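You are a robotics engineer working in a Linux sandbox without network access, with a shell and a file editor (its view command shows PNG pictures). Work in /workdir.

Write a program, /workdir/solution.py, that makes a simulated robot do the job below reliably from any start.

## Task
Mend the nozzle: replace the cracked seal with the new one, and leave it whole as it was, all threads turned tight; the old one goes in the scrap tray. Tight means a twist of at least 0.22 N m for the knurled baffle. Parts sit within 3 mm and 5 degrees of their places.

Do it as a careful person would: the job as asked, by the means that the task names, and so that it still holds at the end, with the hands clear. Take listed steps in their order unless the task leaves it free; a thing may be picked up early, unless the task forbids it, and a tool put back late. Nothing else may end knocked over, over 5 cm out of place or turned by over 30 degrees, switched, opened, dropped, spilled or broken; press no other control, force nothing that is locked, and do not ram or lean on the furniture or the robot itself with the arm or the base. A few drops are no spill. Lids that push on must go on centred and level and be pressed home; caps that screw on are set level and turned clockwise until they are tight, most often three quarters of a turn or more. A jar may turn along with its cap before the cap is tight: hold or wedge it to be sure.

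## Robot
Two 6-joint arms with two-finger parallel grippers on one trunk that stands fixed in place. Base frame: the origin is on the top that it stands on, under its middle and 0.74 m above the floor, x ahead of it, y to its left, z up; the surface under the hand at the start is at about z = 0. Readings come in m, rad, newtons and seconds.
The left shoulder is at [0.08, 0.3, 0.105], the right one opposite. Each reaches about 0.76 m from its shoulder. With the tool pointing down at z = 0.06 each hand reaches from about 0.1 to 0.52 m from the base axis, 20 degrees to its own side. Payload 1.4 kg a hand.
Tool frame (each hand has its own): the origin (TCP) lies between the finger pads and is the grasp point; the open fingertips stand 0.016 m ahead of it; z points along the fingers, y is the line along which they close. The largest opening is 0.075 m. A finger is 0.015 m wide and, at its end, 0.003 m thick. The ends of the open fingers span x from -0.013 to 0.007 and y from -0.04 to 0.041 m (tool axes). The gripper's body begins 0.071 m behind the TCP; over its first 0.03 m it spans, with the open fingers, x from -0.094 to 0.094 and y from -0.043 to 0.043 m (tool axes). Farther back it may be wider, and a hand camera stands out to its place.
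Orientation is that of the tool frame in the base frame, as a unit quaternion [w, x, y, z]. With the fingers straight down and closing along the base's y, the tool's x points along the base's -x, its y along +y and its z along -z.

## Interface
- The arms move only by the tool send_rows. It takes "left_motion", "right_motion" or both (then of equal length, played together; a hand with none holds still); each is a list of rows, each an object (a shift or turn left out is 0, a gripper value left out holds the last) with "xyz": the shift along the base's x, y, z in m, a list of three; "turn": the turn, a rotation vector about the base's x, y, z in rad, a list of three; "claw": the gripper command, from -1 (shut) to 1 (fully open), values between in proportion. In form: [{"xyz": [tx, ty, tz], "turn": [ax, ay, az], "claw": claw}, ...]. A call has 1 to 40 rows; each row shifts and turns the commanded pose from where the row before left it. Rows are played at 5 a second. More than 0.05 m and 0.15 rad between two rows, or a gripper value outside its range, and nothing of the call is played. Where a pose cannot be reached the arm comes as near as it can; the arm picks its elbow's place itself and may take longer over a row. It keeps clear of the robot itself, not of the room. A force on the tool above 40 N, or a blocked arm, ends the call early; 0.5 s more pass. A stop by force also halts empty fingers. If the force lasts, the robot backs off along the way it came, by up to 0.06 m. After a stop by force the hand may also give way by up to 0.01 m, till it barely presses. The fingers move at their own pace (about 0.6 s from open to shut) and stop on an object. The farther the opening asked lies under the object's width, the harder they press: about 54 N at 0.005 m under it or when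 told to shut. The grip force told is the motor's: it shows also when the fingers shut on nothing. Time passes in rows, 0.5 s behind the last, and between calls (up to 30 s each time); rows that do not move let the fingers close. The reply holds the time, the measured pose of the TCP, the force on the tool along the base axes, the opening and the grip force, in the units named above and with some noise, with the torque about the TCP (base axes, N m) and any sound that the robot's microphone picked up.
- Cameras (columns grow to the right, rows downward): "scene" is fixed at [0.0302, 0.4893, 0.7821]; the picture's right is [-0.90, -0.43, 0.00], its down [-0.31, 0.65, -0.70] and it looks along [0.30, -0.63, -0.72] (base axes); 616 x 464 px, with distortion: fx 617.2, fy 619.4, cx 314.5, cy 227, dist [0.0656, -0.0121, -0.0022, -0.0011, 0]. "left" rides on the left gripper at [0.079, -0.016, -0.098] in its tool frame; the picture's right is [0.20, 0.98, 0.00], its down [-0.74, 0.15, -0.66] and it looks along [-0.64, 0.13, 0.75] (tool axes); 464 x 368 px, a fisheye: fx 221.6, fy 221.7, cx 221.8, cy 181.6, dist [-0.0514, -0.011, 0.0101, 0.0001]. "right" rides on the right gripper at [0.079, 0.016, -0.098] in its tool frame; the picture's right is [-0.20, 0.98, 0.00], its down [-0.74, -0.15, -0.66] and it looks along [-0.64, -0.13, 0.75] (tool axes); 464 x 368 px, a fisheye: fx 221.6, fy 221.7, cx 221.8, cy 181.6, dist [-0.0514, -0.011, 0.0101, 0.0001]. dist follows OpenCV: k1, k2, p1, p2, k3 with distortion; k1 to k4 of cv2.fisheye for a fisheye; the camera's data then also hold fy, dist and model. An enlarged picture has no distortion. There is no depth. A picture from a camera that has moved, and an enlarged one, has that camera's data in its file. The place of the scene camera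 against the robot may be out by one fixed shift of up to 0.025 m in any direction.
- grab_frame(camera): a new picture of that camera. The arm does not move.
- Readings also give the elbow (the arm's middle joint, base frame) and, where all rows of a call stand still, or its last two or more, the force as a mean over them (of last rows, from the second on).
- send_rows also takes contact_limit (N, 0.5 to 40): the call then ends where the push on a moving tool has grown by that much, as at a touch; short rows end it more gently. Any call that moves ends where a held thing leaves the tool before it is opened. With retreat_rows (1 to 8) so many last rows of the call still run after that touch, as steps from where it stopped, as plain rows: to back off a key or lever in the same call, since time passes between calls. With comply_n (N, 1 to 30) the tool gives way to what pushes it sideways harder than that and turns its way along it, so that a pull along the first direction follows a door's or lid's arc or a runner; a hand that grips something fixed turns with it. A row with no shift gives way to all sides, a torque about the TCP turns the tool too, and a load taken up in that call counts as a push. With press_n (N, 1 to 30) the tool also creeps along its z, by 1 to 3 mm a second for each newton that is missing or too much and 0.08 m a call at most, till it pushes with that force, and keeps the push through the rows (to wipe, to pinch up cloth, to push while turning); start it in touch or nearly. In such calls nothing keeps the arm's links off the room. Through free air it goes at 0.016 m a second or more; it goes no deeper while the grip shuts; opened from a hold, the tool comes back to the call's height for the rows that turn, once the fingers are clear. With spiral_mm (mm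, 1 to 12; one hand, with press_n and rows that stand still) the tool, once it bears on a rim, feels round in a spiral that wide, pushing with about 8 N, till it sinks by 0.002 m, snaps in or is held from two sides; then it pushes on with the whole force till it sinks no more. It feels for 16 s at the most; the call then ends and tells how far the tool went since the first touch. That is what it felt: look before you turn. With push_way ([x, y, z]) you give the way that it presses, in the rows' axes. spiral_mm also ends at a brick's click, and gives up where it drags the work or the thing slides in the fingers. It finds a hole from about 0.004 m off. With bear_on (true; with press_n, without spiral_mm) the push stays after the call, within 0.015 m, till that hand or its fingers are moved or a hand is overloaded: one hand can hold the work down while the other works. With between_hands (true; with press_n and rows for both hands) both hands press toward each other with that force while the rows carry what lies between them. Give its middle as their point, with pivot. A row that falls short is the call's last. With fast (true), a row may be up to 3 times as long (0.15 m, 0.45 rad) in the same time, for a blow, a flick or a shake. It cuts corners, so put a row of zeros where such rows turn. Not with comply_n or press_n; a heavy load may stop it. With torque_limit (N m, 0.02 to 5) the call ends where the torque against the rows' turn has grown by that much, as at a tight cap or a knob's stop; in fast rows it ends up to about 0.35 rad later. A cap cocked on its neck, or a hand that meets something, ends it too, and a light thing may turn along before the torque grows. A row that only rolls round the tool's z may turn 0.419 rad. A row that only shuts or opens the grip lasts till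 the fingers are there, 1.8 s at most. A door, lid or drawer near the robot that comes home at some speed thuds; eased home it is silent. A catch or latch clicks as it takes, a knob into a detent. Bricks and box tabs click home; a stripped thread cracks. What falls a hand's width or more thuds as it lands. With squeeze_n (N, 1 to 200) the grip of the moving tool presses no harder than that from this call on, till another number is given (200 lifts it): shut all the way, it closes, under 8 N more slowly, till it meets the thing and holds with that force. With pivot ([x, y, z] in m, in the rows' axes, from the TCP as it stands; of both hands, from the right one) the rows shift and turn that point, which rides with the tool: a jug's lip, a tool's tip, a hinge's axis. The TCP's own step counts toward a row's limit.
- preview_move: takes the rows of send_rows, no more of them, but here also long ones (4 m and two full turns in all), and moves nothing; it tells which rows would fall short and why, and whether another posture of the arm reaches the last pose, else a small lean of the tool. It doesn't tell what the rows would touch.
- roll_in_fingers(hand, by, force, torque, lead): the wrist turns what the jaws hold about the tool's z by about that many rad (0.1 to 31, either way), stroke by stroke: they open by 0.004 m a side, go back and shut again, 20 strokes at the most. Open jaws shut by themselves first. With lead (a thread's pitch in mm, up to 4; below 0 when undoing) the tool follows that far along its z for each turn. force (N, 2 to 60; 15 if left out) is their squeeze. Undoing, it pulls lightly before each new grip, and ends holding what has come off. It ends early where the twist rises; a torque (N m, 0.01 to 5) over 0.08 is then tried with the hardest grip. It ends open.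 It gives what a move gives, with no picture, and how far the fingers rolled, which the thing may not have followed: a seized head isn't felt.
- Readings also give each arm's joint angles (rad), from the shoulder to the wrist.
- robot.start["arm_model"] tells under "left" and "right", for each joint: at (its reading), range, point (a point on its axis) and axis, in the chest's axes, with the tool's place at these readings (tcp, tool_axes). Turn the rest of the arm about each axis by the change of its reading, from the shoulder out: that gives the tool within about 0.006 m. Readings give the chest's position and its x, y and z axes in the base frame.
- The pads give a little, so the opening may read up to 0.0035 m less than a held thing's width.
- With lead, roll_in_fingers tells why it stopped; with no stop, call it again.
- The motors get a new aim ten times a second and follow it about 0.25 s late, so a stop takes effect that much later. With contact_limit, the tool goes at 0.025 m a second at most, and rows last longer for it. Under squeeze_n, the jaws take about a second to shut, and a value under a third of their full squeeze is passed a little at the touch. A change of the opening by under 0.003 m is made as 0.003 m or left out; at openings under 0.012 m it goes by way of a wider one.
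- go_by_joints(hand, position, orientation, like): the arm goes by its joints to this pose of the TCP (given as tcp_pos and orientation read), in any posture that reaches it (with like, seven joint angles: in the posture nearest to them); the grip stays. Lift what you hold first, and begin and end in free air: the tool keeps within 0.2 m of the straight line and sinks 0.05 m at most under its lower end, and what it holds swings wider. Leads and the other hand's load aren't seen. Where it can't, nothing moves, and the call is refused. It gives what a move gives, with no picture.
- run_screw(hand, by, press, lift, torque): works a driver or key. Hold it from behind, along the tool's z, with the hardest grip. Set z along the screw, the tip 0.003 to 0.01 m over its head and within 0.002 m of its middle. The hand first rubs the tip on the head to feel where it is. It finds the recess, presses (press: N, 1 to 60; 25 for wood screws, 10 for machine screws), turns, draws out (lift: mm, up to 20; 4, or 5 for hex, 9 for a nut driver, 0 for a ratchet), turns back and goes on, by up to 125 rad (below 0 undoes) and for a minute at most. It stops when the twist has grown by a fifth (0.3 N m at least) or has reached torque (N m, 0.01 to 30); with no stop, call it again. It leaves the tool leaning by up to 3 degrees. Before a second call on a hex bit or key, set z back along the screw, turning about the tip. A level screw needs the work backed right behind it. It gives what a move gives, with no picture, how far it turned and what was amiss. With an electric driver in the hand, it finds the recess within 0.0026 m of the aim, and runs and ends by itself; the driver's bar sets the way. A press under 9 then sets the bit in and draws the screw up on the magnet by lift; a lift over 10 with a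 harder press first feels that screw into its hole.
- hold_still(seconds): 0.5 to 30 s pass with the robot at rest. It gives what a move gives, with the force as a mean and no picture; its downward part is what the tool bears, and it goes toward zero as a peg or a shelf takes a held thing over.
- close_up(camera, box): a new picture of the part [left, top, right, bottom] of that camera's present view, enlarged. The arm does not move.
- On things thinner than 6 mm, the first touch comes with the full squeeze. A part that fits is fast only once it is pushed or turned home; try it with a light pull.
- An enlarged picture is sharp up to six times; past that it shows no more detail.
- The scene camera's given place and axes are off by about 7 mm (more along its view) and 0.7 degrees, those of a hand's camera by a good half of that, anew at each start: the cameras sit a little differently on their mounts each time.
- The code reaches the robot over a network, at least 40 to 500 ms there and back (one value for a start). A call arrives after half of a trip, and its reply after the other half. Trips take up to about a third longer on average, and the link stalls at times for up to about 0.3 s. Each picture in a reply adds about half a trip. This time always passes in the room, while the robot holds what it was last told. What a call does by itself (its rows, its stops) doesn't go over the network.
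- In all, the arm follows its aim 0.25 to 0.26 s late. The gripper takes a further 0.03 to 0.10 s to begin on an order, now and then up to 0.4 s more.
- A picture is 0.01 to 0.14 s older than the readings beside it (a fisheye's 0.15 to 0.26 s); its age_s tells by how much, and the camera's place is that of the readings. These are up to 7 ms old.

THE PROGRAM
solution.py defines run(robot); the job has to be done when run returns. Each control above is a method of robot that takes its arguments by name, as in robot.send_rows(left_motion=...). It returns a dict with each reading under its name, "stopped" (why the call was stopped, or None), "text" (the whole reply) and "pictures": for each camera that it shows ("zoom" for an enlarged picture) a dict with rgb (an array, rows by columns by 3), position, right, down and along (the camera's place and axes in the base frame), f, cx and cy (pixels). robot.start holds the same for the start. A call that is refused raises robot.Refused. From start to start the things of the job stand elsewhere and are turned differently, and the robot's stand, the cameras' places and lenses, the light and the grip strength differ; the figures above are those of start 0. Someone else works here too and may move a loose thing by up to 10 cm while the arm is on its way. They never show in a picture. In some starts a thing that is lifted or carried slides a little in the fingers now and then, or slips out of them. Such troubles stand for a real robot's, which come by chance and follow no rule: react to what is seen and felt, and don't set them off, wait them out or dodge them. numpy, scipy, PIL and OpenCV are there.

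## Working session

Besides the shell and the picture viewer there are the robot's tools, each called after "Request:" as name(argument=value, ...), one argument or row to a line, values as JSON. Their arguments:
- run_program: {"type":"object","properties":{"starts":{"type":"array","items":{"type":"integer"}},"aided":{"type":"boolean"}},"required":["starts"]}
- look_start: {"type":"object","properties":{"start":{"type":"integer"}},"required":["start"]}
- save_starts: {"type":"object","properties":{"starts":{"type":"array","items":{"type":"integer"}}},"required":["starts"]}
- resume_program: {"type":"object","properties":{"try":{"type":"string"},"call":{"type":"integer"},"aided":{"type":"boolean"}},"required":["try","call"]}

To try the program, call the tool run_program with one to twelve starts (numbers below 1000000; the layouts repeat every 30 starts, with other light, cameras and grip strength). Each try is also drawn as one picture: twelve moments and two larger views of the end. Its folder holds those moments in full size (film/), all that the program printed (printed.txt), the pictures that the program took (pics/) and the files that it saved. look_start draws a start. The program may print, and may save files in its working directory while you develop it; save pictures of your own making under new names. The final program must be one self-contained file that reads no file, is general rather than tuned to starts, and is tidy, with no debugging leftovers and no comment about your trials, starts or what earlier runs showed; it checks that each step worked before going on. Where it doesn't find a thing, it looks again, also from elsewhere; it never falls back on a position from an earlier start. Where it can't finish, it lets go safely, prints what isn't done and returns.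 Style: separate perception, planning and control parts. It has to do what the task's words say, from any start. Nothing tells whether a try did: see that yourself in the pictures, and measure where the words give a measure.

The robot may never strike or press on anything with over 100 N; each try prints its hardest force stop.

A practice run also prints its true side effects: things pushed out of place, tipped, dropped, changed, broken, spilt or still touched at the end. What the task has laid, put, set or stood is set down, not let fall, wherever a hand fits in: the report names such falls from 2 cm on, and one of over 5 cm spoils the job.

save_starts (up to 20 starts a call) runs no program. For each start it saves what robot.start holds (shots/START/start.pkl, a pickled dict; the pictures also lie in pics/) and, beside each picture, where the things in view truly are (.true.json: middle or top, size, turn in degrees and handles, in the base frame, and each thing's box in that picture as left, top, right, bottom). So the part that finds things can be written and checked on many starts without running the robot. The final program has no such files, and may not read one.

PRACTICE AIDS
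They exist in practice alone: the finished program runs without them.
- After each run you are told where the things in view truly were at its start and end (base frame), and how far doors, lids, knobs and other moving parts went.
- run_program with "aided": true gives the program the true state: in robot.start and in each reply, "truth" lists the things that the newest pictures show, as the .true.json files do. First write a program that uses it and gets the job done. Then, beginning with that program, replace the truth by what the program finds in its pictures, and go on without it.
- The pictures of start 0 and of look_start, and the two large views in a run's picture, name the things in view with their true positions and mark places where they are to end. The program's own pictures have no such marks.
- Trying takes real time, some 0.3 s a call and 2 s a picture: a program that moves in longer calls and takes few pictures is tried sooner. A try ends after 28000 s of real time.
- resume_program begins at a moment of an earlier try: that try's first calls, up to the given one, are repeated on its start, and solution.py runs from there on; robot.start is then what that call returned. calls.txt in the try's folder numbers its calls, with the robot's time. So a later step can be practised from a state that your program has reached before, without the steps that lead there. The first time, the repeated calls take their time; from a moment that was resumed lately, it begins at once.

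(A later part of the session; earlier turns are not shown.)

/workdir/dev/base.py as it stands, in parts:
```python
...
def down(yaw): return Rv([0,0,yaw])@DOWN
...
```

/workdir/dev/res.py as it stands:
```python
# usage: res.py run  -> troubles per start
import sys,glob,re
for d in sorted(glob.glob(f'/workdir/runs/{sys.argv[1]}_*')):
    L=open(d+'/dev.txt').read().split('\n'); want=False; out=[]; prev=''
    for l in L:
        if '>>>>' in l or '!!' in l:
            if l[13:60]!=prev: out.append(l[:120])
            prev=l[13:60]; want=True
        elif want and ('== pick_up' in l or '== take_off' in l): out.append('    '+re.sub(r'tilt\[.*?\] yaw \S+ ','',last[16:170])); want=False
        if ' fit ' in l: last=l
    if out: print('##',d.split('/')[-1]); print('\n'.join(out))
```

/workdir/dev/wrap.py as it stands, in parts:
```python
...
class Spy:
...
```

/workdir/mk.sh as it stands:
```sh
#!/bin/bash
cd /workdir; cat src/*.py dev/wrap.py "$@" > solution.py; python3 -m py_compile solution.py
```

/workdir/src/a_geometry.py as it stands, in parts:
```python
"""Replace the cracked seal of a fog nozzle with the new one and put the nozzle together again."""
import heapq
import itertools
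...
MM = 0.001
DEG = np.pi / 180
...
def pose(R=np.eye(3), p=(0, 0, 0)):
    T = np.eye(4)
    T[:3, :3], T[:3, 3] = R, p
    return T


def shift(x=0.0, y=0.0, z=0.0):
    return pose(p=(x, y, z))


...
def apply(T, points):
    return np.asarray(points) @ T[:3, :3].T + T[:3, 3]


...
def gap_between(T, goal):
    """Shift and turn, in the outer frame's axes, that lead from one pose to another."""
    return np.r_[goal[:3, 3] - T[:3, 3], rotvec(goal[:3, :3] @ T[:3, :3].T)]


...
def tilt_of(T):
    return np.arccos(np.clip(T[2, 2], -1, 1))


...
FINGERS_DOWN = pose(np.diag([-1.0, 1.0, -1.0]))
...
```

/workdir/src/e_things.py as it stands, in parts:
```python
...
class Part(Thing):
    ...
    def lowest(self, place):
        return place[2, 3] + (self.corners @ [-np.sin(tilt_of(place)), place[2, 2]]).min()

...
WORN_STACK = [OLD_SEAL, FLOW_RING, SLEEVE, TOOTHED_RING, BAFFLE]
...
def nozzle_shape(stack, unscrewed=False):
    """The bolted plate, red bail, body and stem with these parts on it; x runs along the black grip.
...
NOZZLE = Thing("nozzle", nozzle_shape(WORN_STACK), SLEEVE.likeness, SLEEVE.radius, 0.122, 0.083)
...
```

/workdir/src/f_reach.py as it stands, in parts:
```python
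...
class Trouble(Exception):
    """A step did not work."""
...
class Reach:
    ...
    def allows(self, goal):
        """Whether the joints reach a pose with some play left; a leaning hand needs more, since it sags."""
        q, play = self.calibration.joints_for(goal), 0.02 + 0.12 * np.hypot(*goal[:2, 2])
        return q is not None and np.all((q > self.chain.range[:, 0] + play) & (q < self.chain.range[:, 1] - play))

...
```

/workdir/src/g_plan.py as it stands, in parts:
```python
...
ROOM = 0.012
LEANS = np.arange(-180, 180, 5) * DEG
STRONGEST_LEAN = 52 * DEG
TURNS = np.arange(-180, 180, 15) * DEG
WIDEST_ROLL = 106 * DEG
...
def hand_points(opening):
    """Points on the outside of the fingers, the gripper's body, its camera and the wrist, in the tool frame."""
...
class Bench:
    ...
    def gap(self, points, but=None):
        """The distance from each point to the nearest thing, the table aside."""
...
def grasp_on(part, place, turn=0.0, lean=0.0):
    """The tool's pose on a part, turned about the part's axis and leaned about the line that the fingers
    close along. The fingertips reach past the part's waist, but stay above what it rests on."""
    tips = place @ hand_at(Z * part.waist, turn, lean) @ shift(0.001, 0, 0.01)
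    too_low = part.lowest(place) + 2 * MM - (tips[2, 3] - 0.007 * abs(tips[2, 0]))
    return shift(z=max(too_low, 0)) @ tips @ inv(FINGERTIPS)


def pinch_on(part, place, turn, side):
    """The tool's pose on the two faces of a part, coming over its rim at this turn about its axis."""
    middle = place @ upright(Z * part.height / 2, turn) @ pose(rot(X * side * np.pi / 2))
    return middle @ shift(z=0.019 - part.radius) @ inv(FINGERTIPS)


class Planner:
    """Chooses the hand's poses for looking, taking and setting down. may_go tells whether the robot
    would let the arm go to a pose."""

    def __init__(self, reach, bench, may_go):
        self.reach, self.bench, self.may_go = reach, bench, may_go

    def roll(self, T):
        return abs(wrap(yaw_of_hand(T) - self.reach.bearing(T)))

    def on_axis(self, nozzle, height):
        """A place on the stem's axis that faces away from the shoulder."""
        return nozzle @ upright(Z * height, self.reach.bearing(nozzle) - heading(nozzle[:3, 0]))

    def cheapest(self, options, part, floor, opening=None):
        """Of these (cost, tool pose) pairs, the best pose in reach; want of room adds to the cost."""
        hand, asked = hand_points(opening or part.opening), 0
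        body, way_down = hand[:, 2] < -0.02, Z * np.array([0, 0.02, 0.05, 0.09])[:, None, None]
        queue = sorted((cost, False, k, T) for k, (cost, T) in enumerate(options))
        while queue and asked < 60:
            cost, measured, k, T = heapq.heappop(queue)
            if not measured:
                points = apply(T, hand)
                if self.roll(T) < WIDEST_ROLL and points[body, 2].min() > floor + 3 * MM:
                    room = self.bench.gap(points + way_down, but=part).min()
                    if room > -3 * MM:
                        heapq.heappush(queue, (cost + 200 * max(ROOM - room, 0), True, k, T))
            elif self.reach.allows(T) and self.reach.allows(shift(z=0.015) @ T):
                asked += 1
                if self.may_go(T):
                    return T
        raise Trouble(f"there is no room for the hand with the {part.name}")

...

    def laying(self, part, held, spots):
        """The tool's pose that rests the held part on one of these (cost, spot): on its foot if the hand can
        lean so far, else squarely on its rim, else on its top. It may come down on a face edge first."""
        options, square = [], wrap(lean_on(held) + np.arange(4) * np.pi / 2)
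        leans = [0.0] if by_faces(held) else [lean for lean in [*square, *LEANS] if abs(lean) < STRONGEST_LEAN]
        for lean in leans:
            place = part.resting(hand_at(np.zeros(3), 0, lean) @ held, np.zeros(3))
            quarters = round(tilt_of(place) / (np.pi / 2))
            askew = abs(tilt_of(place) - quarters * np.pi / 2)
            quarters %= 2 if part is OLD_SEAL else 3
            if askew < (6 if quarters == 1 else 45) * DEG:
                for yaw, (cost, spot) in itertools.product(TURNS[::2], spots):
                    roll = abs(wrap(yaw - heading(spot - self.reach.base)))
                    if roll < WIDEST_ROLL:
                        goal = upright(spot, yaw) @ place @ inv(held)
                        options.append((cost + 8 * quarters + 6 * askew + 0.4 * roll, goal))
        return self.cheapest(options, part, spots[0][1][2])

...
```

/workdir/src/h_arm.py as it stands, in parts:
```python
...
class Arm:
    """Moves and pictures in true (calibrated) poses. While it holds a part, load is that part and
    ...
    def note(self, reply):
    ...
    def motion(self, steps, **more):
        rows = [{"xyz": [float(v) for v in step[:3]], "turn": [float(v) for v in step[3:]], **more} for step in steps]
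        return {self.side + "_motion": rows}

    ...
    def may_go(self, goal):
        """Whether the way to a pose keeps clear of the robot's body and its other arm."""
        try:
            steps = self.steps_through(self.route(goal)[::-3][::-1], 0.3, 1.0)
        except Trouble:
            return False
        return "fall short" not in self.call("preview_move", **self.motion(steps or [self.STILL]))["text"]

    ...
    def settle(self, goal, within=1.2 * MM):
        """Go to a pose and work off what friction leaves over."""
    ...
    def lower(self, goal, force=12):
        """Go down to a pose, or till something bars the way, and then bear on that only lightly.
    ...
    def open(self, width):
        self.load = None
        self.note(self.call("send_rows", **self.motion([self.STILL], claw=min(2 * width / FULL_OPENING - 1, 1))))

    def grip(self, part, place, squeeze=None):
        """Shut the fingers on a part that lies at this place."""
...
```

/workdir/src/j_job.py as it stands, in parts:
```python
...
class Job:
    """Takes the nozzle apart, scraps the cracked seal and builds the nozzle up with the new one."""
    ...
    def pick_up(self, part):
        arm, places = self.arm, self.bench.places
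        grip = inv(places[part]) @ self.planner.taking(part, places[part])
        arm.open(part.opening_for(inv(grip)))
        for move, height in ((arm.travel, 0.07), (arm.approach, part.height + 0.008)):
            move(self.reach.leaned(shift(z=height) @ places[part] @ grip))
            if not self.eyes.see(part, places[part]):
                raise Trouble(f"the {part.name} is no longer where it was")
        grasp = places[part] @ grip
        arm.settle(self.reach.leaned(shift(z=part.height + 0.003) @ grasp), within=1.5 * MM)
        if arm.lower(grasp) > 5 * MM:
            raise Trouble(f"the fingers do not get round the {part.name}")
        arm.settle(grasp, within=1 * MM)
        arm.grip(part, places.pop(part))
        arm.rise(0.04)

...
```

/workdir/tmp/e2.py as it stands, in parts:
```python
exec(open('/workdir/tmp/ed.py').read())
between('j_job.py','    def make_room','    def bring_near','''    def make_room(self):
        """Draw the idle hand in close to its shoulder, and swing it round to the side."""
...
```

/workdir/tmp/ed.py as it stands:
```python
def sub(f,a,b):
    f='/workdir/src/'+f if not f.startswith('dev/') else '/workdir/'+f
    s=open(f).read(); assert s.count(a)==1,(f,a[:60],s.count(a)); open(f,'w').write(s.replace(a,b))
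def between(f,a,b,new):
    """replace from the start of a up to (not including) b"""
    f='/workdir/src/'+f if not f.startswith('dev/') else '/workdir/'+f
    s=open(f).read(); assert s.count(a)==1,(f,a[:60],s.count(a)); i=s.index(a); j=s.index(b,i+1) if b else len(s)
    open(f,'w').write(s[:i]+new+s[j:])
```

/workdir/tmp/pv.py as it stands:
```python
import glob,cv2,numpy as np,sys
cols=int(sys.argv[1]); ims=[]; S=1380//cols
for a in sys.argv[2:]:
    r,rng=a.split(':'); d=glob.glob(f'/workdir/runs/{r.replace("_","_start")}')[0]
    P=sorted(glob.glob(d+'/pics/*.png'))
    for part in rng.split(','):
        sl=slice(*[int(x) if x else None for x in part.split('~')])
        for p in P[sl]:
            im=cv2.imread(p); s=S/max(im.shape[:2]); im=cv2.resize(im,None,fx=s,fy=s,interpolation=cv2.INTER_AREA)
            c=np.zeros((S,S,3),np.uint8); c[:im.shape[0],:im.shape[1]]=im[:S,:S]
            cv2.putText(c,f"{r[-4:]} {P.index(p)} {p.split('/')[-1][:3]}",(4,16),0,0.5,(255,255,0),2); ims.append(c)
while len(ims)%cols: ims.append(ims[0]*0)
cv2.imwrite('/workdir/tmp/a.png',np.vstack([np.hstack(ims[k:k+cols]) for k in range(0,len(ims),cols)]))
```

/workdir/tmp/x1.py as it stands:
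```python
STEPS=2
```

Request:
run_program(
  starts=[5013,5016,5018,5012],
  aided=true,
)

```text
start 5013: the program ran to its end; ended at 1496 s after 629 calls; force stops 0; side effects: none; picture: runs/054_start5013/film.png
truly, at the start (base frame, m): new seal middle [0.161, 0.118, 0.006], turned 2.0 degrees; flow ring middle [0.315, -0.131, 0.054], turned -45.0 degrees; pattern sleeve middle [0.315, -0.131, 0.078], turned -45.0 degrees; toothed ring middle [0.315, -0.131, 0.1], turned -45.0 degrees; knurled baffle middle [0.315, -0.131, 0.114], turned -45.0 degrees; cracked seal middle [0.315, -0.131, 0.042], turned -45.0 degrees; scrap tray top [0.488, -0.297, 0.004], turned -45.0 degrees; scrap tray middle [0.488, -0.297, 0.015], turned -45.0 degrees; leaflet middle [0.476, -0.007, 0.133], turned -43.0 degrees
truly, at the end (base frame, m): new seal middle [0.324, -0.287, 0.006], turned 82.0 degrees; flow ring middle [0.315, -0.131, 0.054], turned -45.0 degrees; pattern sleeve middle [0.315, -0.131, 0.078], turned -45.0 degrees; toothed ring middle [0.348, -0.012, 0.022], turned -32.0 degrees; knurled baffle middle [0.256, -0.014, 0.008], turned 14.0 degrees; cracked seal middle [0.315, -0.131, 0.041], turned -45.0 degrees; scrap tray top [0.488, -0.297, 0.004], turned -45.0 degrees; scrap tray middle [0.488, -0.297, 0.015], turned -45.0 degrees; leaflet middle [0.481, 0.001, 0.133], turned -42.0 degrees
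Trying to fetch toothed ring: there is no room for the hand with the toothed ring.
Trying to fetch toothed ring: there is no room for the hand with the toothed ring.
Trying to fetch toothed ring: there is no room for the hand with the toothed ring.
Trying to fetch toothed ring: there is no room for the hand with the toothed ring.
Trying to fetch toothed ring: there is no room for the hand with the toothed ring.
Trying to fetch toothed ring: there is no room for the hand with the toothed ring.
Trying to fetch toothed ring: there is no room for the hand with the toothed ring.
Trying to fetch toothed ring: there is no room for the hand with the toothed ring.
Stopped: no way was found to fetch toothed ring. Not done: fetch toothed ring; throw toothed ring; fetch toothed ring; throw pattern sleeve; fetch pattern sleeve; throw flow ring; fetch flow ring; throw flow ring; fetch flow ring.
calls 629 pics 239 sim 1496 cpu 765

start 5016: the program ran to its end; ended at 647 s after 341 calls; force stops 0; side effects: none; picture: runs/054_start5016/film.png
truly, at the start (base frame, m): new seal middle [0.163, 0.038, 0.006], turned 131.0 degrees; flow ring middle [0.28, -0.065, 0.054], turned -90.0 degrees; pattern sleeve middle [0.28, -0.065, 0.078], turned -90.0 degrees; toothed ring middle [0.28, -0.065, 0.1], turned -90.0 degrees; knurled baffle middle [0.28, -0.065, 0.114], turned -90.0 degrees; cracked seal middle [0.28, -0.065, 0.042], turned -90.0 degrees; scrap tray top [0.285, -0.305, 0.004], turned -90.0 degrees; scrap tray middle [0.285, -0.305, 0.015], turned -90.0 degrees; leaflet middle [0.519, -0.031, 0.133], turned -86.0 degrees
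truly, at the end (base frame, m): new seal middle [0.255, 0.071, 0.006], turned 18.0 degrees; flow ring middle [0.28, -0.065, 0.054], turned -88.0 degrees; pattern sleeve middle [0.28, -0.064, 0.078], turned -81.0 degrees; toothed ring middle [0.279, -0.065, 0.1], turned -79.0 degrees; knurled baffle middle [0.322, -0.128, 0.012], turned -86.0 degrees; cracked seal middle [0.28, -0.065, 0.041], turned -88.0 degrees; scrap tray top [0.285, -0.305, 0.004], turned -90.0 degrees; scrap tray middle [0.285, -0.305, 0.015], turned -90.0 degrees; leaflet middle [0.528, -0.03, 0.133], turned -86.0 degrees; gauge rest middle [0.325, 0.8, 0.01], turned -90.0 degrees
Trying to throw knurled baffle: the fingers did not get hold of the knurled baffle.
Trying to throw knurled baffle: the knurled baffle is not between the fingers.
Trying to throw knurled baffle: the fingers do not get round the knurled baffle.
Trying to throw knurled baffle: the fingers do not get round the knurled baffle.
Trying to throw knurled baffle: the fingers do not get round the knurled baffle.
Trying to throw knurled baffle: the fingers do not get round the knurled baffle.
Trying to throw knurled baffle: the fingers do not get round the knurled baffle.
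Trying to throw knurled baffle: the fingers do not get round the knurled baffle.
Trying to throw knurled baffle: the fingers do not get round the knurled baffle.
Stopped: no way was found to throw knurled baffle. Not done: throw knurled baffle; fetch knurled baffle; throw toothed ring; fetch toothed ring; throw toothed ring; fetch toothed ring; throw pattern sleeve; fetch pattern sleeve; throw flow ring; fetch flow ring; throw flow ring; fetch flow ring.
calls 341 pics 102 sim 647 cpu 187

start 5018: the program ran to its end; ended at 1029 s after 540 calls; force stops 0; side effects: none; picture: runs/054_start5018/film.png
truly, at the start (base frame, m): new seal middle [0.31, -0.124, 0.006], turned -119.0 degrees; flow ring middle [0.23, -0.065, 0.054], turned -90.0 degrees; pattern sleeve middle [0.23, -0.065, 0.078], turned -90.0 degrees; toothed ring middle [0.23, -0.065, 0.1], turned -90.0 degrees; knurled baffle middle [0.23, -0.065, 0.114], turned -90.0 degrees; cracked seal middle [0.23, -0.065, 0.042], turned -90.0 degrees; scrap tray top [0.235, -0.305, 0.004], turned -90.0 degrees; scrap tray middle [0.235, -0.305, 0.015], turned -90.0 degrees; leaflet middle [0.514, -0.054, 0.133], turned -108.0 degrees
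truly, at the end (base frame, m): 
Trying to fetch toothed ring: the toothed ring is no longer where it was.
The nozzle is mended.
calls 540 pics 146 sim 1029 cpu 240

start 5012: the program ran to its end; ended at 789 s after 285 calls; force stops 0; side effects: none; picture: runs/054_start5012/film.png
truly, at the start (base frame, m): new seal middle [0.267, 0.148, 0.006], turned -107.0 degrees; flow ring middle [0.28, -0.065, 0.054], turned -90.0 degrees; pattern sleeve middle [0.28, -0.065, 0.078], turned -90.0 degrees; toothed ring middle [0.28, -0.065, 0.1], turned -90.0 degrees; knurled baffle middle [0.28, -0.065, 0.114], turned -90.0 degrees; cracked seal middle [0.28, -0.065, 0.042], turned -90.0 degrees; scrap tray top [0.285, -0.305, 0.004], turned -90.0 degrees; scrap tray middle [0.285, -0.305, 0.015], turned -90.0 degrees; leaflet middle [0.501, 0.031, 0.133], turned -101.0 degrees
truly, at the end (base frame, m): new seal middle [0.255, 0.066, 0.006], turned -131.0 degrees; flow ring middle [0.28, -0.065, 0.055], turned -90.0 degrees; pattern sleeve middle [0.28, -0.065, 0.078], turned -90.0 degrees; toothed ring middle [0.28, -0.065, 0.1], turned -90.0 degrees; knurled baffle middle [0.408, 0.043, 0.02], turned 68.0 degrees; cracked seal middle [0.28, -0.065, 0.042], turned -90.0 degrees; scrap tray top [0.285, -0.305, 0.004], turned -90.0 degrees; scrap tray middle [0.285, -0.305, 0.015], turned -90.0 degrees; gauge rest middle [0.325, 0.8, 0.01], turned -90.0 degrees; leaflet middle [0.505, 0.029, 0.133], turned -102.0 degrees
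Trying to fetch knurled baffle: there is no room for the hand with the knurled baffle.
Trying to fetch knurled baffle: there is no room for the hand with the knurled baffle.
Trying to fetch knurled baffle: there is no room for the hand with the knurled baffle.
Trying to fetch knurled baffle: there is no room for the hand with the knurled baffle.
Trying to fetch knurled baffle: there is no room for the hand with the knurled baffle.
Trying to fetch knurled baffle: there is no room for the hand with the knurled baffle.
Trying to fetch knurled baffle: there is no room for the hand with the knurled baffle.
Trying to fetch knurled baffle: there is no room for the hand with the knurled baffle.
Stopped: no way was found to fetch knurled baffle. Not done: fetch knurled baffle; throw toothed ring; fetch toothed ring; throw toothed ring; fetch toothed ring; throw pattern sleeve; fetch pattern sleeve; throw flow ring; fetch flow ring; throw flow ring; fetch flow ring.
calls 285 pics 94 sim 789 cpu 306
```

```bash
cd /workdir; python dev/res.py 054 | cut -c1-150 | head -70
```

```text
## 054_start5012
[ 53  110.6] >>>> dropped new seal [394.9  29.9   0.2] tilt[0. 0.] yaw -11 true[370.  97.   0.] yaw 131.0 tilt 180
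    fit #22 new seal 0.91 [369.  101.4  12.7] T179 true[370.  97.   0.] yaw 131.0 tilt 180
[149  370.2] >>>> dropped knurled baffle [405.4 161.2   0.2] tilt[0. 0.] yaw -11 true[392. 207.   0.] yaw 98.0 tilt 0
    fit #37 knurled baffle 0.80 [390.6 209.6   4.8] T0 true[392. 207.   0.] yaw 98.0 tilt 0
[197  469.4] >>>> dropped knurled baffle [401.2  48.7   0.2] tilt[0. 0.] yaw -11 true[408.  43.  -4.] yaw 68.0 tilt 60
    fit #51 knurled baffle 0.74 [414.2  41.8  17.8] T60 true[408.  43.  -4.] yaw 68.0 tilt 60
[206  493.6] !! pick_up there is no room for the hand with the knurled baffle gap 0.075
    fit #57 knurled baffle 0.76 [414.1  42.3  19.1] T61 true[408.  43.  -4.] yaw 68.0 tilt 60
    fit #63 knurled baffle 0.77 [414.5  41.5  18.4] T61 true[408.  43.  -4.] yaw 68.0 tilt 60
    fit #69 knurled baffle 0.76 [414.4  41.9  18.4] T61 true[408.  43.  -4.] yaw 68.0 tilt 60
    fit #75 knurled baffle 0.77 [414.7  41.2  18.7] T61 true[408.  43.  -4.] yaw 68.0 tilt 60
    fit #81 knurled baffle 0.77 [414.4  41.6  18.1] T61 true[408.  43.  -4.] yaw 68.0 tilt 60
    fit #87 knurled baffle 0.75 [414.1  42.1  18.1] T61 true[408.  43.  -4.] yaw 68.0 tilt 60
    fit #93 knurled baffle 0.73 [414.4  41.4  18.5] T61 true[408.  43.  -4.] yaw 68.0 tilt 60
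## 054_start5013
[ 60  106.9] >>>> dropped new seal [ 460.3 -128.    -0.2] tilt[0. 0.] yaw 48 true[ 444. -148.    0.] yaw 43.0 tilt 0
    fit #26 new seal 0.89 [ 443.6 -147.7   -1.6] T0 true[ 444. -148.    0.] yaw 43.0 tilt 0
[144  278.1] >>>> dropped knurled baffle [398.1 -97.7  -0.2] tilt[0. 0.] yaw 48 true[401. -96.   0.] yaw -66.0 tilt 0
    fit #40 knurled baffle 0.78 [399.6 -96.6   0.5] T0 true[401. -96.   0.] yaw -66.0 tilt 0
[191  363.4] >>>> dropped knurled baffle [ 502.7 -185.    -0.2] tilt[0. 0.] yaw 48 true[ 505. -180.    0.] yaw -5.0 tilt
    fit #54 knurled baffle 0.80 [ 504.2 -178.6   -0.4] T0 true[ 505. -180.    0.] yaw -5.0 tilt 0
[234  439.9] >>>> dropped toothed ring [338.8 -16.7  -0.2] tilt[0. 0.] yaw 48 true[348. -12.  -5.] yaw -32.0 tilt 51
    fit #76 toothed ring 0.75 [349.3  -7.9  18.6] T51 true[348. -12.  -5.] yaw -32.0 tilt 51
[261  497.0] !! pick_up there is no room for the hand with the toothed ring gap 0.0745
    fit #93 toothed ring 0.77 [349.3  -8.4  19.4] T52 true[348. -12.  -5.] yaw -32.0 tilt 51
    fit #112 toothed ring 0.72 [349.6  -8.7  18.8] T52 true[348. -12.  -5.] yaw -32.0 tilt 51
    fit #132 toothed ring 0.61 [348.4 -14.2  10.9] T16 true[348. -12.  -5.] yaw -32.0 tilt 51
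    fit #143 toothed ring 0.80 [349.5  -8.1  18.9] T52 true[348. -12.  -5.] yaw -32.0 tilt 51
    fit #154 toothed ring 0.72 [351.8  -7.2  15.1] T50 true[348. -12.  -5.] yaw -32.0 tilt 51
    fit #171 toothed ring 0.60 [348.7 -13.1   9.2] T16 true[348. -12.  -5.] yaw -32.0 tilt 51
    fit #238 toothed ring 0.77 [350.   -8.8  19.4] T52 true[348. -12.  -5.] yaw -32.0 tilt 51
## 054_start5016
[ 50   88.5] >>>> dropped new seal [416.3  24.    0.3] tilt[0. 0.] yaw 4 true[390.  13.   0.] yaw 48.0 tilt 0
    fit #22 new seal 0.86 [390.4  14.8  -0.3] T0 true[390.  13.   0.] yaw 48.0 tilt 0
[ 98  167.2] !! unscrew the fingers did not get hold of the knurled baffle gap 0.0547
    fit #28 nozzle 0.78 [277.  -66.3  -0.2] T1 
[152  299.4] >>>> dropped knurled baffle [ 409.3 -132.9    0.3] tilt[0. 0.] yaw 4 true[ 418. -135.    0.] yaw 169.0 tilt
    fit #38 knurled baffle 0.70 [ 417.  -133.8    0.9] T0 true[ 418. -135.    0.] yaw 169.0 tilt 0
[216  414.0] !! pick_up the fingers do not get round the knurled baffle gap 0.0541
    fit #59 knurled baffle 0.83 [ 320.3 -127.8   21.8] T179 true[ 322. -128.    4.] yaw -86.0 tilt 180
    fit #67 knurled baffle 0.84 [ 320.6 -128.2   22. ] T179 true[ 322. -128.    4.] yaw -86.0 tilt 180
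    fit #75 knurled baffle 0.86 [ 320.3 -128.1   21.9] T179 true[ 322. -128.    4.] yaw -86.0 tilt 180
    fit #83 knurled baffle 0.83 [ 320.2 -127.9   22. ] T179 true[ 322. -128.    4.] yaw -86.0 tilt 180
    fit #91 knurled baffle 0.87 [ 320.6 -128.1   21.8] T179 true[ 322. -128.    4.] yaw -86.0 tilt 180
    fit #99 knurled baffle 0.83 [ 320.4 -127.8   22.1] T179 true[ 322. -128.    4.] yaw -86.0 tilt 180
## 054_start5018
[ 48   83.7] >>>> dropped new seal [449.7  69.3   0.9] tilt[0. 0.] yaw -18 true[411.  77.   0.] yaw -157.0 tilt 0
    fit #22 new seal 0.89 [417.5  80.    1.1] T0 true[411.  77.   0.] yaw -157.0 tilt 0
[127  267.1] >>>> dropped knurled baffle [441.4  61.    0.9] tilt[0. 0.] yaw -18 true[427. 117.   0.] yaw -108.0 tilt 18
    fit #36 knurled baffle 0.87 [432.  118.7  20.4] T179 true[427. 117.   0.] yaw -108.0 tilt 180
[192  378.8] >>>> dropped knurled baffle [456.5 113.1   0.9] tilt[0. 0.] yaw -18 true[444. 103.   0.] yaw -88.0 tilt 0
    fit #51 knurled baffle 0.86 [449.5 104.4   3.1] T0 true[444. 103.   0.] yaw -88.0 tilt 0
[240  463.2] >>>> dropped toothed ring [ 359.5 -186.1    0.9] tilt[0. 0.] yaw -18 true[ 358. -151.    0.] yaw 63.0 tilt 
    fit #65 toothed ring 0.85 [ 359.2 -151.6   12. ] T180 true[ 358. -151.    0.] yaw 63.0 tilt 180
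[255  490.8] !! pick_up the toothed ring is no longer where it was gap 0.067
    fit #82 toothed ring 0.80 [ 344.5 -100.4   12.3] T180 true[ 342. -100.    0.] yaw 61.0 tilt 180
[358  679.1] >>>> dropped toothed ring [ 384.7 -132.3    0.9] tilt[0. 0.] yaw -18 true[ 378. -103.    0.] yaw 48.0 tilt 
    fit #98 toothed ring 0.87 [ 380.3 -103.3   12. ] T180 true[ 378. -103.    0.] yaw 48.0 tilt 180
[402  760.6] >>>> dropped pattern sleeve [375.2 -89.9   0.9] tilt[0. 0.] yaw -18 true[231. -66.  62.] yaw -89.0 tilt 0
    fit #112 pattern sleeve 0.93 [ 376.5 -100.1   -1.3] T0 true[231. -66.  62.] yaw -89.0 tilt 0
[445  849.7] >>>> dropped flow ring [ 356.4 -199.6    0.9] tilt[0. 0.] yaw -18 true[230. -65.  47.] yaw -90.0 tilt 0
    fit #126 flow ring 0.91 [ 358.8 -114.6   14.8] T180 true[230. -65.  47.] yaw -90.0 tilt 0
[507  969.2] >>>> dropped flow ring [402.6 -49.7   0.9] tilt[0. 0.] yaw -18 true[230. -65.  47.] yaw -90.0 tilt 0
    fit #141 flow ring 0.77 [400.5 -49.1   0.2] T0 true[230. -65.  47.] yaw -90.0 tilt 0
```

```bash
cd /workdir && grep -n "^\[2[01][0-9] " runs/054_start5016/dev.txt | cut -c1-200 | sed -n 1,16p; grep "!!" runs/054_start5016/dev.txt | head -3; python tmp/pv.py 4 054_5016:58~62
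```

```text
90:[201  386.3]    fit #47 nozzle 0.49 [277.6 -64.8   1. ] tilt[-0. -0.] yaw -89 T0 
91:[201  386.3]    fit #47 knurled baffle 0.23 [278.2 -64.6  99.9] tilt[0.8 0.6] yaw -89 T1 true[ 322. -128.    4.] yaw -86.0 tilt 180
92:[202  386.3]    fit #48 knurled baffle 0.70 [277.8 -65.4 105.1] tilt[-19.7 -12.8] yaw 23 T156 true[ 322. -128.    4.] yaw -86.0 tilt 180
93:[203  386.3] == find knurled baffle
94:[207  402.3]    fit #51 knurled baffle 0.84 [ 320.1 -128.1   21.9] tilt[-1.  -0.6] yaw 180 T179 true[ 322. -128.    4.] yaw -86.0 tilt 180
95:[207  402.3] == pick_up knurled baffle
96:[208  402.3]    plan 504 cpu 0.5 [ 316.4 -130.3   24.7] tilt[-27.6 -16. ] yaw 30
97:[211  408.0]    fit #52 knurled baffle 0.56 [ 323.3 -124.8   24.3] tilt[-0.1 -0.6] yaw -180 T179 true[ 322. -128.    4.] yaw -86.0 tilt 180
98:[213  409.7]    fit #53 knurled baffle 0.59 [ 320.6 -126.    23. ] tilt[ 0.7 -0.2] yaw -180 T179 true[ 322. -128.    4.] yaw -86.0 tilt 180
99:[215  412.8]    stop send_rows {'fast': False, 'contact_limit': 12} ['stopped in row 5 (right hand): the force on the tool changed'] z 0.0285 f [-1.3, -4.7, 2.5] gap 0.0541
100:[216  414.0]    stop send_rows {'fast': False, 'contact_limit': 12} ['stopped in row 3 (right hand): the force on the tool changed'] z 0.0285 f [-1.5, -4.7, 3.4] gap 0.0541
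101:[216  414.0] short 8.3  p[ 318.7 -128.3   34. ] tilt[29.7 16.6] yaw 29.8 f[-1.5 -4.7  3.4] tq[0.63 0.06 0.28] gap 54.1 gf 0.0 stopped in row 3 (right hand): the force on the tool changed by as muc
102:[216  414.0] !! pick_up the fingers do not get round the knurled baffle gap 0.0541
103:[216  414.0] == get_clear knurled baffle
[ 98  167.2] !! unscrew the fingers did not get hold of the knurled baffle gap 0.0547
[216  414.0] !! pick_up the fingers do not get round the knurled baffle gap 0.0541
[237  452.1] !! pick_up the fingers do not get round the knurled baffle gap 0.0541
```

View /workdir/tmp/a.png

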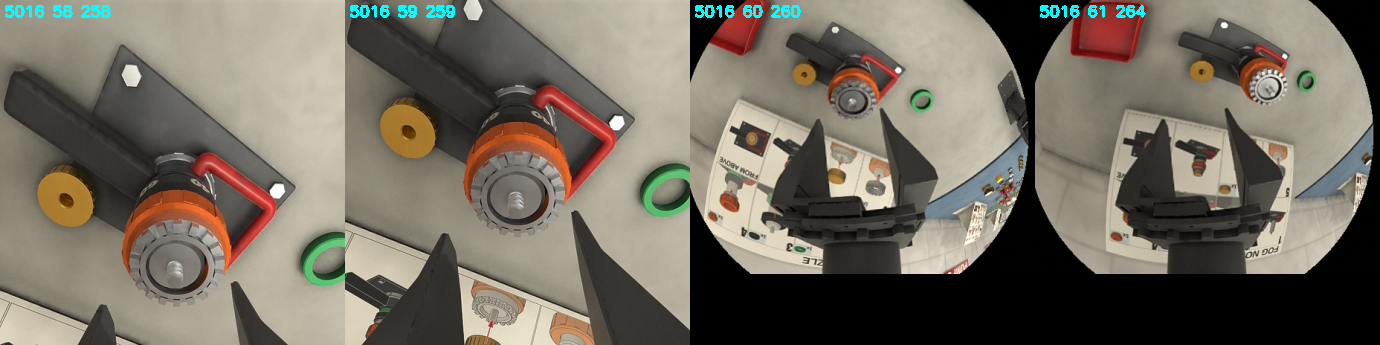

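```bash
cd /workdir && cat > tmp/e.py <<'E'
import sys; sys.path.insert(0,'/workdir/tmp')
from ed import *
sub('g_plan.py','''    """Chooses the hand's poses for looking, taking and setting down. may_go tells whether the robot
    would let the arm go to a pose."""

    def __init__(self, reach, bench, may_go):
        self.reach, self.bench, self.may_go = reach, bench, may_go
''','''    """Chooses the hand's poses for looking, taking and setting down. may_go tells whether the robot
    would let the arm go to a pose; balked holds the grasps that have been blocked since one last worked."""

    def __init__(self, reach, bench, may_go):
        self.reach, self.bench, self.may_go = reach, bench, may_go
        self.balked = []
''')
between('g_plan.py','''    def cheapest(self, options, part, floor, opening=None):''','''    def laying(self''','''    def risk(self, T, room):
        """The cost of want of room, which grows with each blocked grasp, and of trying such a grasp again."""
        again = sum(np.linalg.norm(gap_between(T, other) * [15, 15, 15, 1, 1, 1]) < 0.35 for other in self.balked)
        return (200 + 800 * len(self.balked)) * max(ROOM - room, 0) + 10 * again

    def cheapest(self, options, part, floor, hand):
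        """Of these (cost, tool pose) pairs, the best pose in reach at which these points of the hand have room."""
        body, way_down = hand[:, 2] < -0.02, Z * np.array([0, 0.02, 0.05, 0.09])[:, None, None]
        queue, asked = sorted((cost, False, k, T) for k, (cost, T) in enumerate(options)), 0
        while queue and asked < 60:
            cost, measured, k, T = heapq.heappop(queue)
            if not measured:
                points = apply(T, hand)
                if self.roll(T) < WIDEST_ROLL and points[body, 2].min() > floor + 3 * MM:
                    room = self.bench.gap(points + way_down, but=part).min()
                    if room > -3 * MM:
                        heapq.heappush(queue, (cost + self.risk(T, room), True, k, T))
            elif self.reach.allows(T) and self.reach.allows(shift(z=0.015) @ T):
                asked += 1
                if self.may_go(T):
                    return T
        raise Trouble(f"there is no room for the hand with the {part.name}")

    def grasp(self, part, place, turns=TURNS, tight=False):
        """How to take a loose part: from its top as nearly as can be, and as the hand held it before.
        In a tight spot the grasp is shallower, and the fingers' ends are left to feel their way."""
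        options, hand = [], hand_points(part.opening)
        steepest = STRONGEST_LEAN if tight or abs(place[2, 2]) > 0.5 else 32 * DEG
        for turn, lean in itertools.product(turns, LEANS):
            T = grasp_on(part, place, turn, lean) @ shift(z=-4 * MM * tight)
            tilt = tilt_of(T @ FINGERS_DOWN)
            if tilt < steepest and abs(T[2, 1]) < 0.17:
                options.append((8 * abs(lean) + tilt + 0.3 * self.roll(T) + 0.4 * abs(turn) * (place[2, 2] > 0.99), T))
        return self.cheapest(options, part, min(part.lowest(place), 0.008), hand[hand[:, 2] < 0] if tight else hand)

    def pinch(self, part, place):
        """How to take a part that stands on its rim by its faces. It will do if the shut fingers have room."""
        options = []
        for turn, side in itertools.product(LEANS, (-1, 1)):
            T = pinch_on(part, place, turn, side)
            tilt = tilt_of(T @ FINGERS_DOWN)
            if tilt < STRONGEST_LEAN:
                options.append((tilt + 0.3 * self.roll(T), T))
        return self.cheapest(options, part, 0.0, hand_points(part.height))

    def taking(self, part, place):
        """The first way to take a loose part that there is room for."""
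        for way in (self.grasp, self.pinch):
            with contextlib.suppress(Trouble):
                return way(part, place)
        return self.grasp(part, place, tight=True)

''')
sub('g_plan.py','''self.cheapest(options, part, spots[0][1][2])''','''self.cheapest(options, part, spots[0][1][2], hand_points(part.opening))''')
sub('j_job.py','''        if arm.lower(grasp) > 5 * MM:
            raise Trouble(f"the fingers do not get round the {part.name}")
        arm.settle(grasp, within=1 * MM)
        arm.grip(part, places.pop(part))
''','''        self.planner.balked.append(grasp)
        if arm.lower(grasp) > 5 * MM:
            raise Trouble(f"the fingers do not get round the {part.name}")
        arm.settle(grasp, within=1 * MM)
        arm.grip(part, places.pop(part))
        self.planner.balked.clear()
''')
sub('a_geometry.py','import heapq','import contextlib\nimport heapq')
E
python tmp/e.py && awk 'length>120' src/*.py; head -14 src/a_geometry.py
grep -n "send_rows\|hold_still" runs/054_start5012/calls.txt | sed -n '/^19[0-9]:/p' | tr '\n' ' '; grep -n hold_still runs/054_start5013/calls.txt runs/054_start5012/calls.txt | tail -8
```

```text
"""Replace the cracked seal of a fog nozzle with the new one and put the nozzle together again."""
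import contextlib
import heapq
import itertools

import cv2
import numpy as np
from scipy.spatial import ConvexHull
from scipy.spatial.transform import Rotation

# ======================================================================================
# Geometry: poses are 4 x 4 matrices, lengths are in metres and angles in radians
# ======================================================================================

190:190 454.2 s send_rows 193:193 461.7 s send_rows 194:194 462.9 s send_rows 195:195 465.6 s send_rows 196:196 469.4 s hold_still 199:199 474.6 s send_rows runs/054_start5013/calls.txt:59:59 106.9 s hold_still
runs/054_start5013/calls.txt:143:143 278.1 s hold_still
runs/054_start5013/calls.txt:190:190 363.4 s hold_still
runs/054_start5013/calls.txt:233:233 439.9 s hold_still
runs/054_start5012/calls.txt:52:52 110.6 s hold_still
runs/054_start5012/calls.txt:148:148 370.2 s hold_still
runs/054_start5012/calls.txt:196:196 469.4 s hold_still
```

Request:
save_starts(
  starts=[5012,5013,5016],
)

```text
shots/5012: start.pkl, pics/000_scene.true.json, pics/000_right.true.json, pics/000_left.true.json
shots/5013: start.pkl, pics/000_scene.true.json, pics/000_right.true.json, pics/000_left.true.json
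shots/5016: start.pkl, pics/000_scene.true.json, pics/000_right.true.json, pics/000_left.true.json
```

```bash
cd /workdir && cat > dev/t9.py <<'E'
# resume after a part has been lost: survey anew, fetch it and park it
def _resumed():
    first=pickle.load(open(f'/workdir/shots/{START}/start.pkl','rb'))
    sinit=Spy.__init__
    def init(s,r): sinit(s,r); s.start=first
    Spy.__init__=init
    jinit=Job.__init__
    def g(job,r):
        jinit(job,r); job.arm.note(r.send_rows(**job.arm.motion([Arm.STILL],claw=1))); LIMIT[0]=CLOCK[1]+700
        job.steps[:]=[job.steps[1]]+[('see',job.eyes.locate,p) for p in GONE[:-1]]+[('fetch',job.put_aside,GONE[-1])]
        for p in GONE: WORN_STACK.remove(p); job.bench.stack.remove(p)
        NOZZLE.shape=nozzle_shape(WORN_STACK)
    Job.__init__=g
_resumed()
E
echo "START=5012; GONE=[BAFFLE]" > tmp/x1.py; ./mk.sh tmp/x1.py dev/t9.py
```

```text
(no output)
```

Request:
resume_program(
  try="054_start5012",
  call=196,
  aided=true,
)

```text
start 5012: the program ran to its end; ended at 656 s after 92 calls; force stops 0; side effects: none; picture: runs/056_start5012/film.png
truly, at the start (base frame, m): new seal middle [0.267, 0.148, 0.006], turned -107.0 degrees; flow ring middle [0.28, -0.065, 0.054], turned -90.0 degrees; pattern sleeve middle [0.28, -0.065, 0.078], turned -90.0 degrees; toothed ring middle [0.28, -0.065, 0.1], turned -90.0 degrees; knurled baffle middle [0.28, -0.065, 0.114], turned -90.0 degrees; cracked seal middle [0.28, -0.065, 0.042], turned -90.0 degrees; scrap tray top [0.285, -0.305, 0.004], turned -90.0 degrees; scrap tray middle [0.285, -0.305, 0.015], turned -90.0 degrees; leaflet middle [0.501, 0.031, 0.133], turned -101.0 degrees
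truly, at the end (base frame, m): new seal middle [0.255, 0.066, 0.006], turned -131.0 degrees; flow ring middle [0.28, -0.065, 0.055], turned -90.0 degrees; pattern sleeve middle [0.28, -0.065, 0.078], turned -90.0 degrees; toothed ring middle [0.28, -0.065, 0.1], turned -90.0 degrees; knurled baffle middle [0.159, -0.084, 0.008], turned 134.0 degrees; cracked seal middle [0.28, -0.065, 0.042], turned -90.0 degrees; scrap tray top [0.285, -0.305, 0.004], turned -90.0 degrees; scrap tray middle [0.285, -0.305, 0.015], turned -90.0 degrees; gauge rest middle [0.325, 0.8, 0.01], turned -90.0 degrees; leaflet middle [0.507, 0.029, 0.133], turned -102.0 degrees
The nozzle is mended.
calls 92 pics 32 sim 656 cpu 31
```

```bash
cd /workdir && echo "START=5013; GONE=[BAFFLE,TOOTHED_RING]" > tmp/x1.py; ./mk.sh tmp/x1.py dev/t9.py
```

```text
(no output)
```

Request:
resume_program(
  try="054_start5013",
  call=233,
  aided=true,
)

```text
start 5013: the program ran to its end; ended at 665 s after 110 calls; force stops 0; side effects: none; picture: runs/057_start5013/film.png
truly, at the start (base frame, m): new seal middle [0.161, 0.118, 0.006], turned 2.0 degrees; flow ring middle [0.315, -0.131, 0.054], turned -45.0 degrees; pattern sleeve middle [0.315, -0.131, 0.078], turned -45.0 degrees; toothed ring middle [0.315, -0.131, 0.1], turned -45.0 degrees; knurled baffle middle [0.315, -0.131, 0.114], turned -45.0 degrees; cracked seal middle [0.315, -0.131, 0.042], turned -45.0 degrees; scrap tray top [0.488, -0.297, 0.004], turned -45.0 degrees; scrap tray middle [0.488, -0.297, 0.015], turned -45.0 degrees; leaflet middle [0.476, -0.007, 0.133], turned -43.0 degrees
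truly, at the end (base frame, m): new seal middle [0.324, -0.287, 0.006], turned 82.0 degrees; flow ring middle [0.315, -0.131, 0.054], turned -45.0 degrees; pattern sleeve middle [0.315, -0.131, 0.078], turned -45.0 degrees; toothed ring middle [0.181, -0.074, 0.006], turned -16.0 degrees; knurled baffle middle [0.256, -0.014, 0.008], turned 14.0 degrees; cracked seal middle [0.315, -0.131, 0.041], turned -45.0 degrees; scrap tray top [0.488, -0.297, 0.004], turned -45.0 degrees; scrap tray middle [0.488, -0.297, 0.015], turned -45.0 degrees; leaflet middle [0.483, 0.002, 0.133], turned -42.0 degrees
Trying to fetch: there is no room for the hand with the toothed ring.
The nozzle is mended.
calls 110 pics 48 sim 665 cpu 100
```

```bash
cd /workdir && echo "START=5016; GONE=[BAFFLE]" > tmp/x1.py; ./mk.sh tmp/x1.py dev/t9.py
```

```text
(no output)
```

Request:
resume_program(
  try="054_start5016",
  call=200,
  aided=true,
)

```text
start 5016: the program ran to its end; ended at 536 s after 91 calls; force stops 0; side effects: none; picture: runs/058_start5016/film.png
truly, at the start (base frame, m): new seal middle [0.163, 0.038, 0.006], turned 131.0 degrees; flow ring middle [0.28, -0.065, 0.054], turned -90.0 degrees; pattern sleeve middle [0.28, -0.065, 0.078], turned -90.0 degrees; toothed ring middle [0.28, -0.065, 0.1], turned -90.0 degrees; knurled baffle middle [0.28, -0.065, 0.114], turned -90.0 degrees; cracked seal middle [0.28, -0.065, 0.042], turned -90.0 degrees; scrap tray top [0.285, -0.305, 0.004], turned -90.0 degrees; scrap tray middle [0.285, -0.305, 0.015], turned -90.0 degrees; leaflet middle [0.519, -0.031, 0.133], turned -86.0 degrees
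truly, at the end (base frame, m): new seal middle [0.255, 0.071, 0.006], turned 18.0 degrees; flow ring middle [0.28, -0.065, 0.055], turned -90.0 degrees; pattern sleeve middle [0.28, -0.065, 0.078], turned -90.0 degrees; toothed ring middle [0.28, -0.065, 0.1], turned -90.0 degrees; knurled baffle middle [0.362, -0.191, 0.008], turned -167.0 degrees; cracked seal middle [0.28, -0.065, 0.042], turned -90.0 degrees; scrap tray top [0.285, -0.305, 0.004], turned -90.0 degrees; scrap tray middle [0.285, -0.305, 0.015], turned -90.0 degrees; leaflet middle [0.528, -0.03, 0.133], turned -86.0 degrees; gauge rest middle [0.325, 0.8, 0.01], turned -90.0 degrees
Trying to fetch: the knurled baffle is not between the fingers.
The nozzle is mended.
calls 91 pics 32 sim 536 cpu 39
```

```bash
cd /workdir && cp -r src bak/src_v10 && ./mk.sh dev/t10.py
```

```text
(no output)
```

Request:
run_program(
  starts=[5040,5043,5047,5050],
  aided=true,
)

```text
start 5040: the program ran to its end; ended at 1201 s after 630 calls; force stops 0; side effects: none; picture: runs/059_start5040/film.png
truly, at the start (base frame, m): new seal middle [0.266, 0.113, 0.006], turned -42.0 degrees; flow ring middle [0.28, -0.065, 0.054], turned -90.0 degrees; pattern sleeve middle [0.28, -0.065, 0.078], turned -90.0 degrees; toothed ring middle [0.28, -0.065, 0.1], turned -90.0 degrees; knurled baffle middle [0.28, -0.065, 0.114], turned -90.0 degrees; cracked seal middle [0.28, -0.065, 0.042], turned -90.0 degrees; scrap tray top [0.285, -0.305, 0.004], turned -90.0 degrees; scrap tray middle [0.285, -0.305, 0.015], turned -90.0 degrees; leaflet middle [0.526, -0.042, 0.133], turned -109.0 degrees
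truly, at the end (base frame, m): new seal middle [0.252, 0.07, 0.006], turned -78.0 degrees; flow ring middle [0.19, -0.192, 0.008], turned -62.0 degrees; pattern sleeve middle [0.13, -0.012, 0.016], turned -71.0 degrees; toothed ring middle [0.158, 0.071, 0.006], turned 135.0 degrees; knurled baffle middle [0.168, -0.084, 0.008], turned -45.0 degrees; cracked seal middle [0.28, -0.065, 0.042], turned -90.0 degrees; scrap tray top [0.285, -0.305, 0.004], turned -90.0 degrees; scrap tray middle [0.285, -0.305, 0.015], turned -90.0 degrees; leaflet middle [0.541, -0.044, 0.133], turned -108.0 degrees; gauge rest middle [0.325, 0.8, 0.01], turned -90.0 degrees
Trying to throw toothed ring: the toothed ring is not between the fingers.
Trying to fetch toothed ring: the fingers did not get hold of the toothed ring.
Trying to fetch toothed ring: the fingers do not get round the toothed ring.
Trying to fetch toothed ring: the toothed ring is no longer where it was.
Trying to fetch toothed ring: the toothed ring is no longer where it was.
Trying to fetch toothed ring: the fingers did not get hold of the toothed ring.
Trying to fetch pattern sleeve: the pattern sleeve is no longer where it was.
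The nozzle is mended.
calls 630 pics 188 sim 1201 cpu 284

start 5043: the program ran to its end; ended at 326 s after 191 calls; force stops 0; side effects: none; picture: runs/059_start5043/film.png
truly, at the start (base frame, m): new seal middle [0.161, 0.118, 0.006], turned 2.0 degrees; flow ring middle [0.315, -0.131, 0.054], turned -45.0 degrees; pattern sleeve middle [0.315, -0.131, 0.078], turned -45.0 degrees; toothed ring middle [0.315, -0.131, 0.1], turned -45.0 degrees; knurled baffle middle [0.315, -0.131, 0.114], turned -45.0 degrees; cracked seal middle [0.315, -0.131, 0.042], turned -45.0 degrees; scrap tray top [0.488, -0.297, 0.004], turned -45.0 degrees; scrap tray middle [0.488, -0.297, 0.015], turned -45.0 degrees; leaflet middle [0.476, -0.007, 0.133], turned -43.0 degrees
truly, at the end (base frame, m): new seal middle [0.358, -0.067, 0.006], turned 53.0 degrees; flow ring middle [0.315, -0.131, 0.054], turned -45.0 degrees; pattern sleeve middle [0.315, -0.131, 0.078], turned -45.0 degrees; toothed ring middle [0.315, -0.131, 0.1], turned -45.0 degrees; knurled baffle middle [0.315, -0.131, 0.114], turned -45.0 degrees; cracked seal middle [0.315, -0.131, 0.042], turned -45.0 degrees; scrap tray top [0.488, -0.297, 0.004], turned -45.0 degrees; scrap tray middle [0.488, -0.297, 0.015], turned -45.0 degrees; gauge rest middle [-0.265, 0.513, 0.01], turned -45.0 degrees; leaflet middle [0.476, -0.007, 0.133], turned -43.0 degrees
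Trying to fetch new seal: the new seal is no longer where it was.
Trying to fetch new seal: the new seal is no longer where it was.
Trying to fetch new seal: the new seal is no longer where it was.
Trying to fetch new seal: the new seal is no longer where it was.
Trying to fetch new seal: the new seal is no longer where it was.
Trying to fetch new seal: the new seal is no longer where it was.
Trying to fetch new seal: the new seal is no longer where it was.
Trying to fetch new seal: the new seal is no longer where it was.
Stopped: no way was found to fetch new seal. Not done: fetch new seal; throw knurled baffle; fetch knurled baffle; throw knurled baffle; fetch knurled baffle; throw toothed ring; fetch toothed ring; throw toothed ring; fetch toothed ring; throw pattern sleeve; fetch pattern sleeve; throw flow ring; fetch flow ring; throw flow ring; fetch flow ring.
calls 191 pics 80 sim 326 cpu 115

start 5047: the program ran to its end; ended at 2279 s after 948 calls; force stops 0; side effects: none; picture: runs/059_start5047/film.png
truly, at the start (base frame, m): new seal middle [0.33, 0.017, 0.006], turned -49.0 degrees; flow ring middle [0.28, -0.115, 0.054], turned -90.0 degrees; pattern sleeve middle [0.28, -0.115, 0.078], turned -90.0 degrees; toothed ring middle [0.28, -0.115, 0.1], turned -90.0 degrees; knurled baffle middle [0.28, -0.115, 0.114], turned -90.0 degrees; cracked seal middle [0.28, -0.115, 0.042], turned -90.0 degrees; scrap tray top [0.285, -0.355, 0.004], turned -90.0 degrees; leaflet middle [0.518, -0.204, 0.133], turned -83.0 degrees; scrap tray middle [0.285, -0.355, 0.015], turned -90.0 degrees
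truly, at the end (base frame, m): new seal middle [0.237, 0.02, 0.006], turned 67.0 degrees; flow ring middle [0.28, -0.115, 0.055], turned -90.0 degrees; pattern sleeve middle [0.481, -0.484, 0.016], turned -139.0 degrees; toothed ring middle [0.166, -0.078, 0.006], turned -37.0 degrees; knurled baffle middle [0.361, -0.242, 0.008], turned -76.0 degrees; cracked seal middle [0.28, -0.115, 0.042], turned -90.0 degrees; scrap tray top [0.285, -0.355, 0.004], turned -90.0 degrees; scrap tray middle [0.285, -0.355, 0.015], turned -90.0 degrees; leaflet middle [0.525, -0.202, 0.133], turned -82.0 degrees; gauge rest middle [0.325, 0.75, 0.01], turned -90.0 degrees
Trying to fetch pattern sleeve: the pattern sleeve was not found.
Trying to fetch pattern sleeve: the pattern sleeve was not found.
Trying to fetch pattern sleeve: the pattern sleeve was not found.
Trying to fetch pattern sleeve: the pattern sleeve was not found.
Trying to fetch pattern sleeve: the pattern sleeve was not found.
Trying to fetch pattern sleeve: the pattern sleeve was not found.
Trying to fetch pattern sleeve: the pattern sleeve was not found.
Trying to fetch pattern sleeve: the pattern sleeve was not found.
Stopped: no way was found to fetch pattern sleeve. Not done: fetch pattern sleeve; throw flow ring; fetch flow ring; throw flow ring; fetch flow ring.
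calls 948 pics 367 sim 2279 cpu 914

start 5050: the program ran to its end; ended at 1254 s after 621 calls; force stops 0; side effects: none; picture: runs/059_start5050/film.png
truly, at the start (base frame, m): new seal middle [0.325, 0.156, 0.006], turned -56.0 degrees; flow ring middle [0.28, -0.065, 0.054], turned -90.0 degrees; pattern sleeve middle [0.28, -0.065, 0.078], turned -90.0 degrees; toothed ring middle [0.28, -0.065, 0.1], turned -90.0 degrees; knurled baffle middle [0.28, -0.065, 0.114], turned -90.0 degrees; cracked seal middle [0.28, -0.065, 0.042], turned -90.0 degrees; scrap tray top [0.285, -0.305, 0.004], turned -90.0 degrees; scrap tray middle [0.285, -0.305, 0.015], turned -90.0 degrees; leaflet middle [0.534, -0.071, 0.133], turned -97.0 degrees
truly, at the end (base frame, m): new seal middle [0.249, 0.069, 0.006], turned -167.0 degrees; flow ring middle [0.169, -0.148, 0.008], turned 24.0 degrees; pattern sleeve middle [0.153, 0.042, 0.016], turned -85.0 degrees; toothed ring middle [0.169, -0.058, 0.006], turned 16.0 degrees; knurled baffle middle [0.379, -0.179, 0.008], turned 135.0 degrees; cracked seal middle [0.28, -0.065, 0.042], turned -90.0 degrees; scrap tray top [0.285, -0.305, 0.004], turned -90.0 degrees; scrap tray middle [0.285, -0.305, 0.015], turned -90.0 degrees; leaflet middle [0.546, -0.073, 0.133], turned -98.0 degrees; gauge rest middle [0.325, 0.8, 0.01], turned -90.0 degrees
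Trying to fetch knurled baffle: the knurled baffle cannot be turned upright.
The nozzle is mended.
calls 621 pics 146 sim 1254 cpu 265
```

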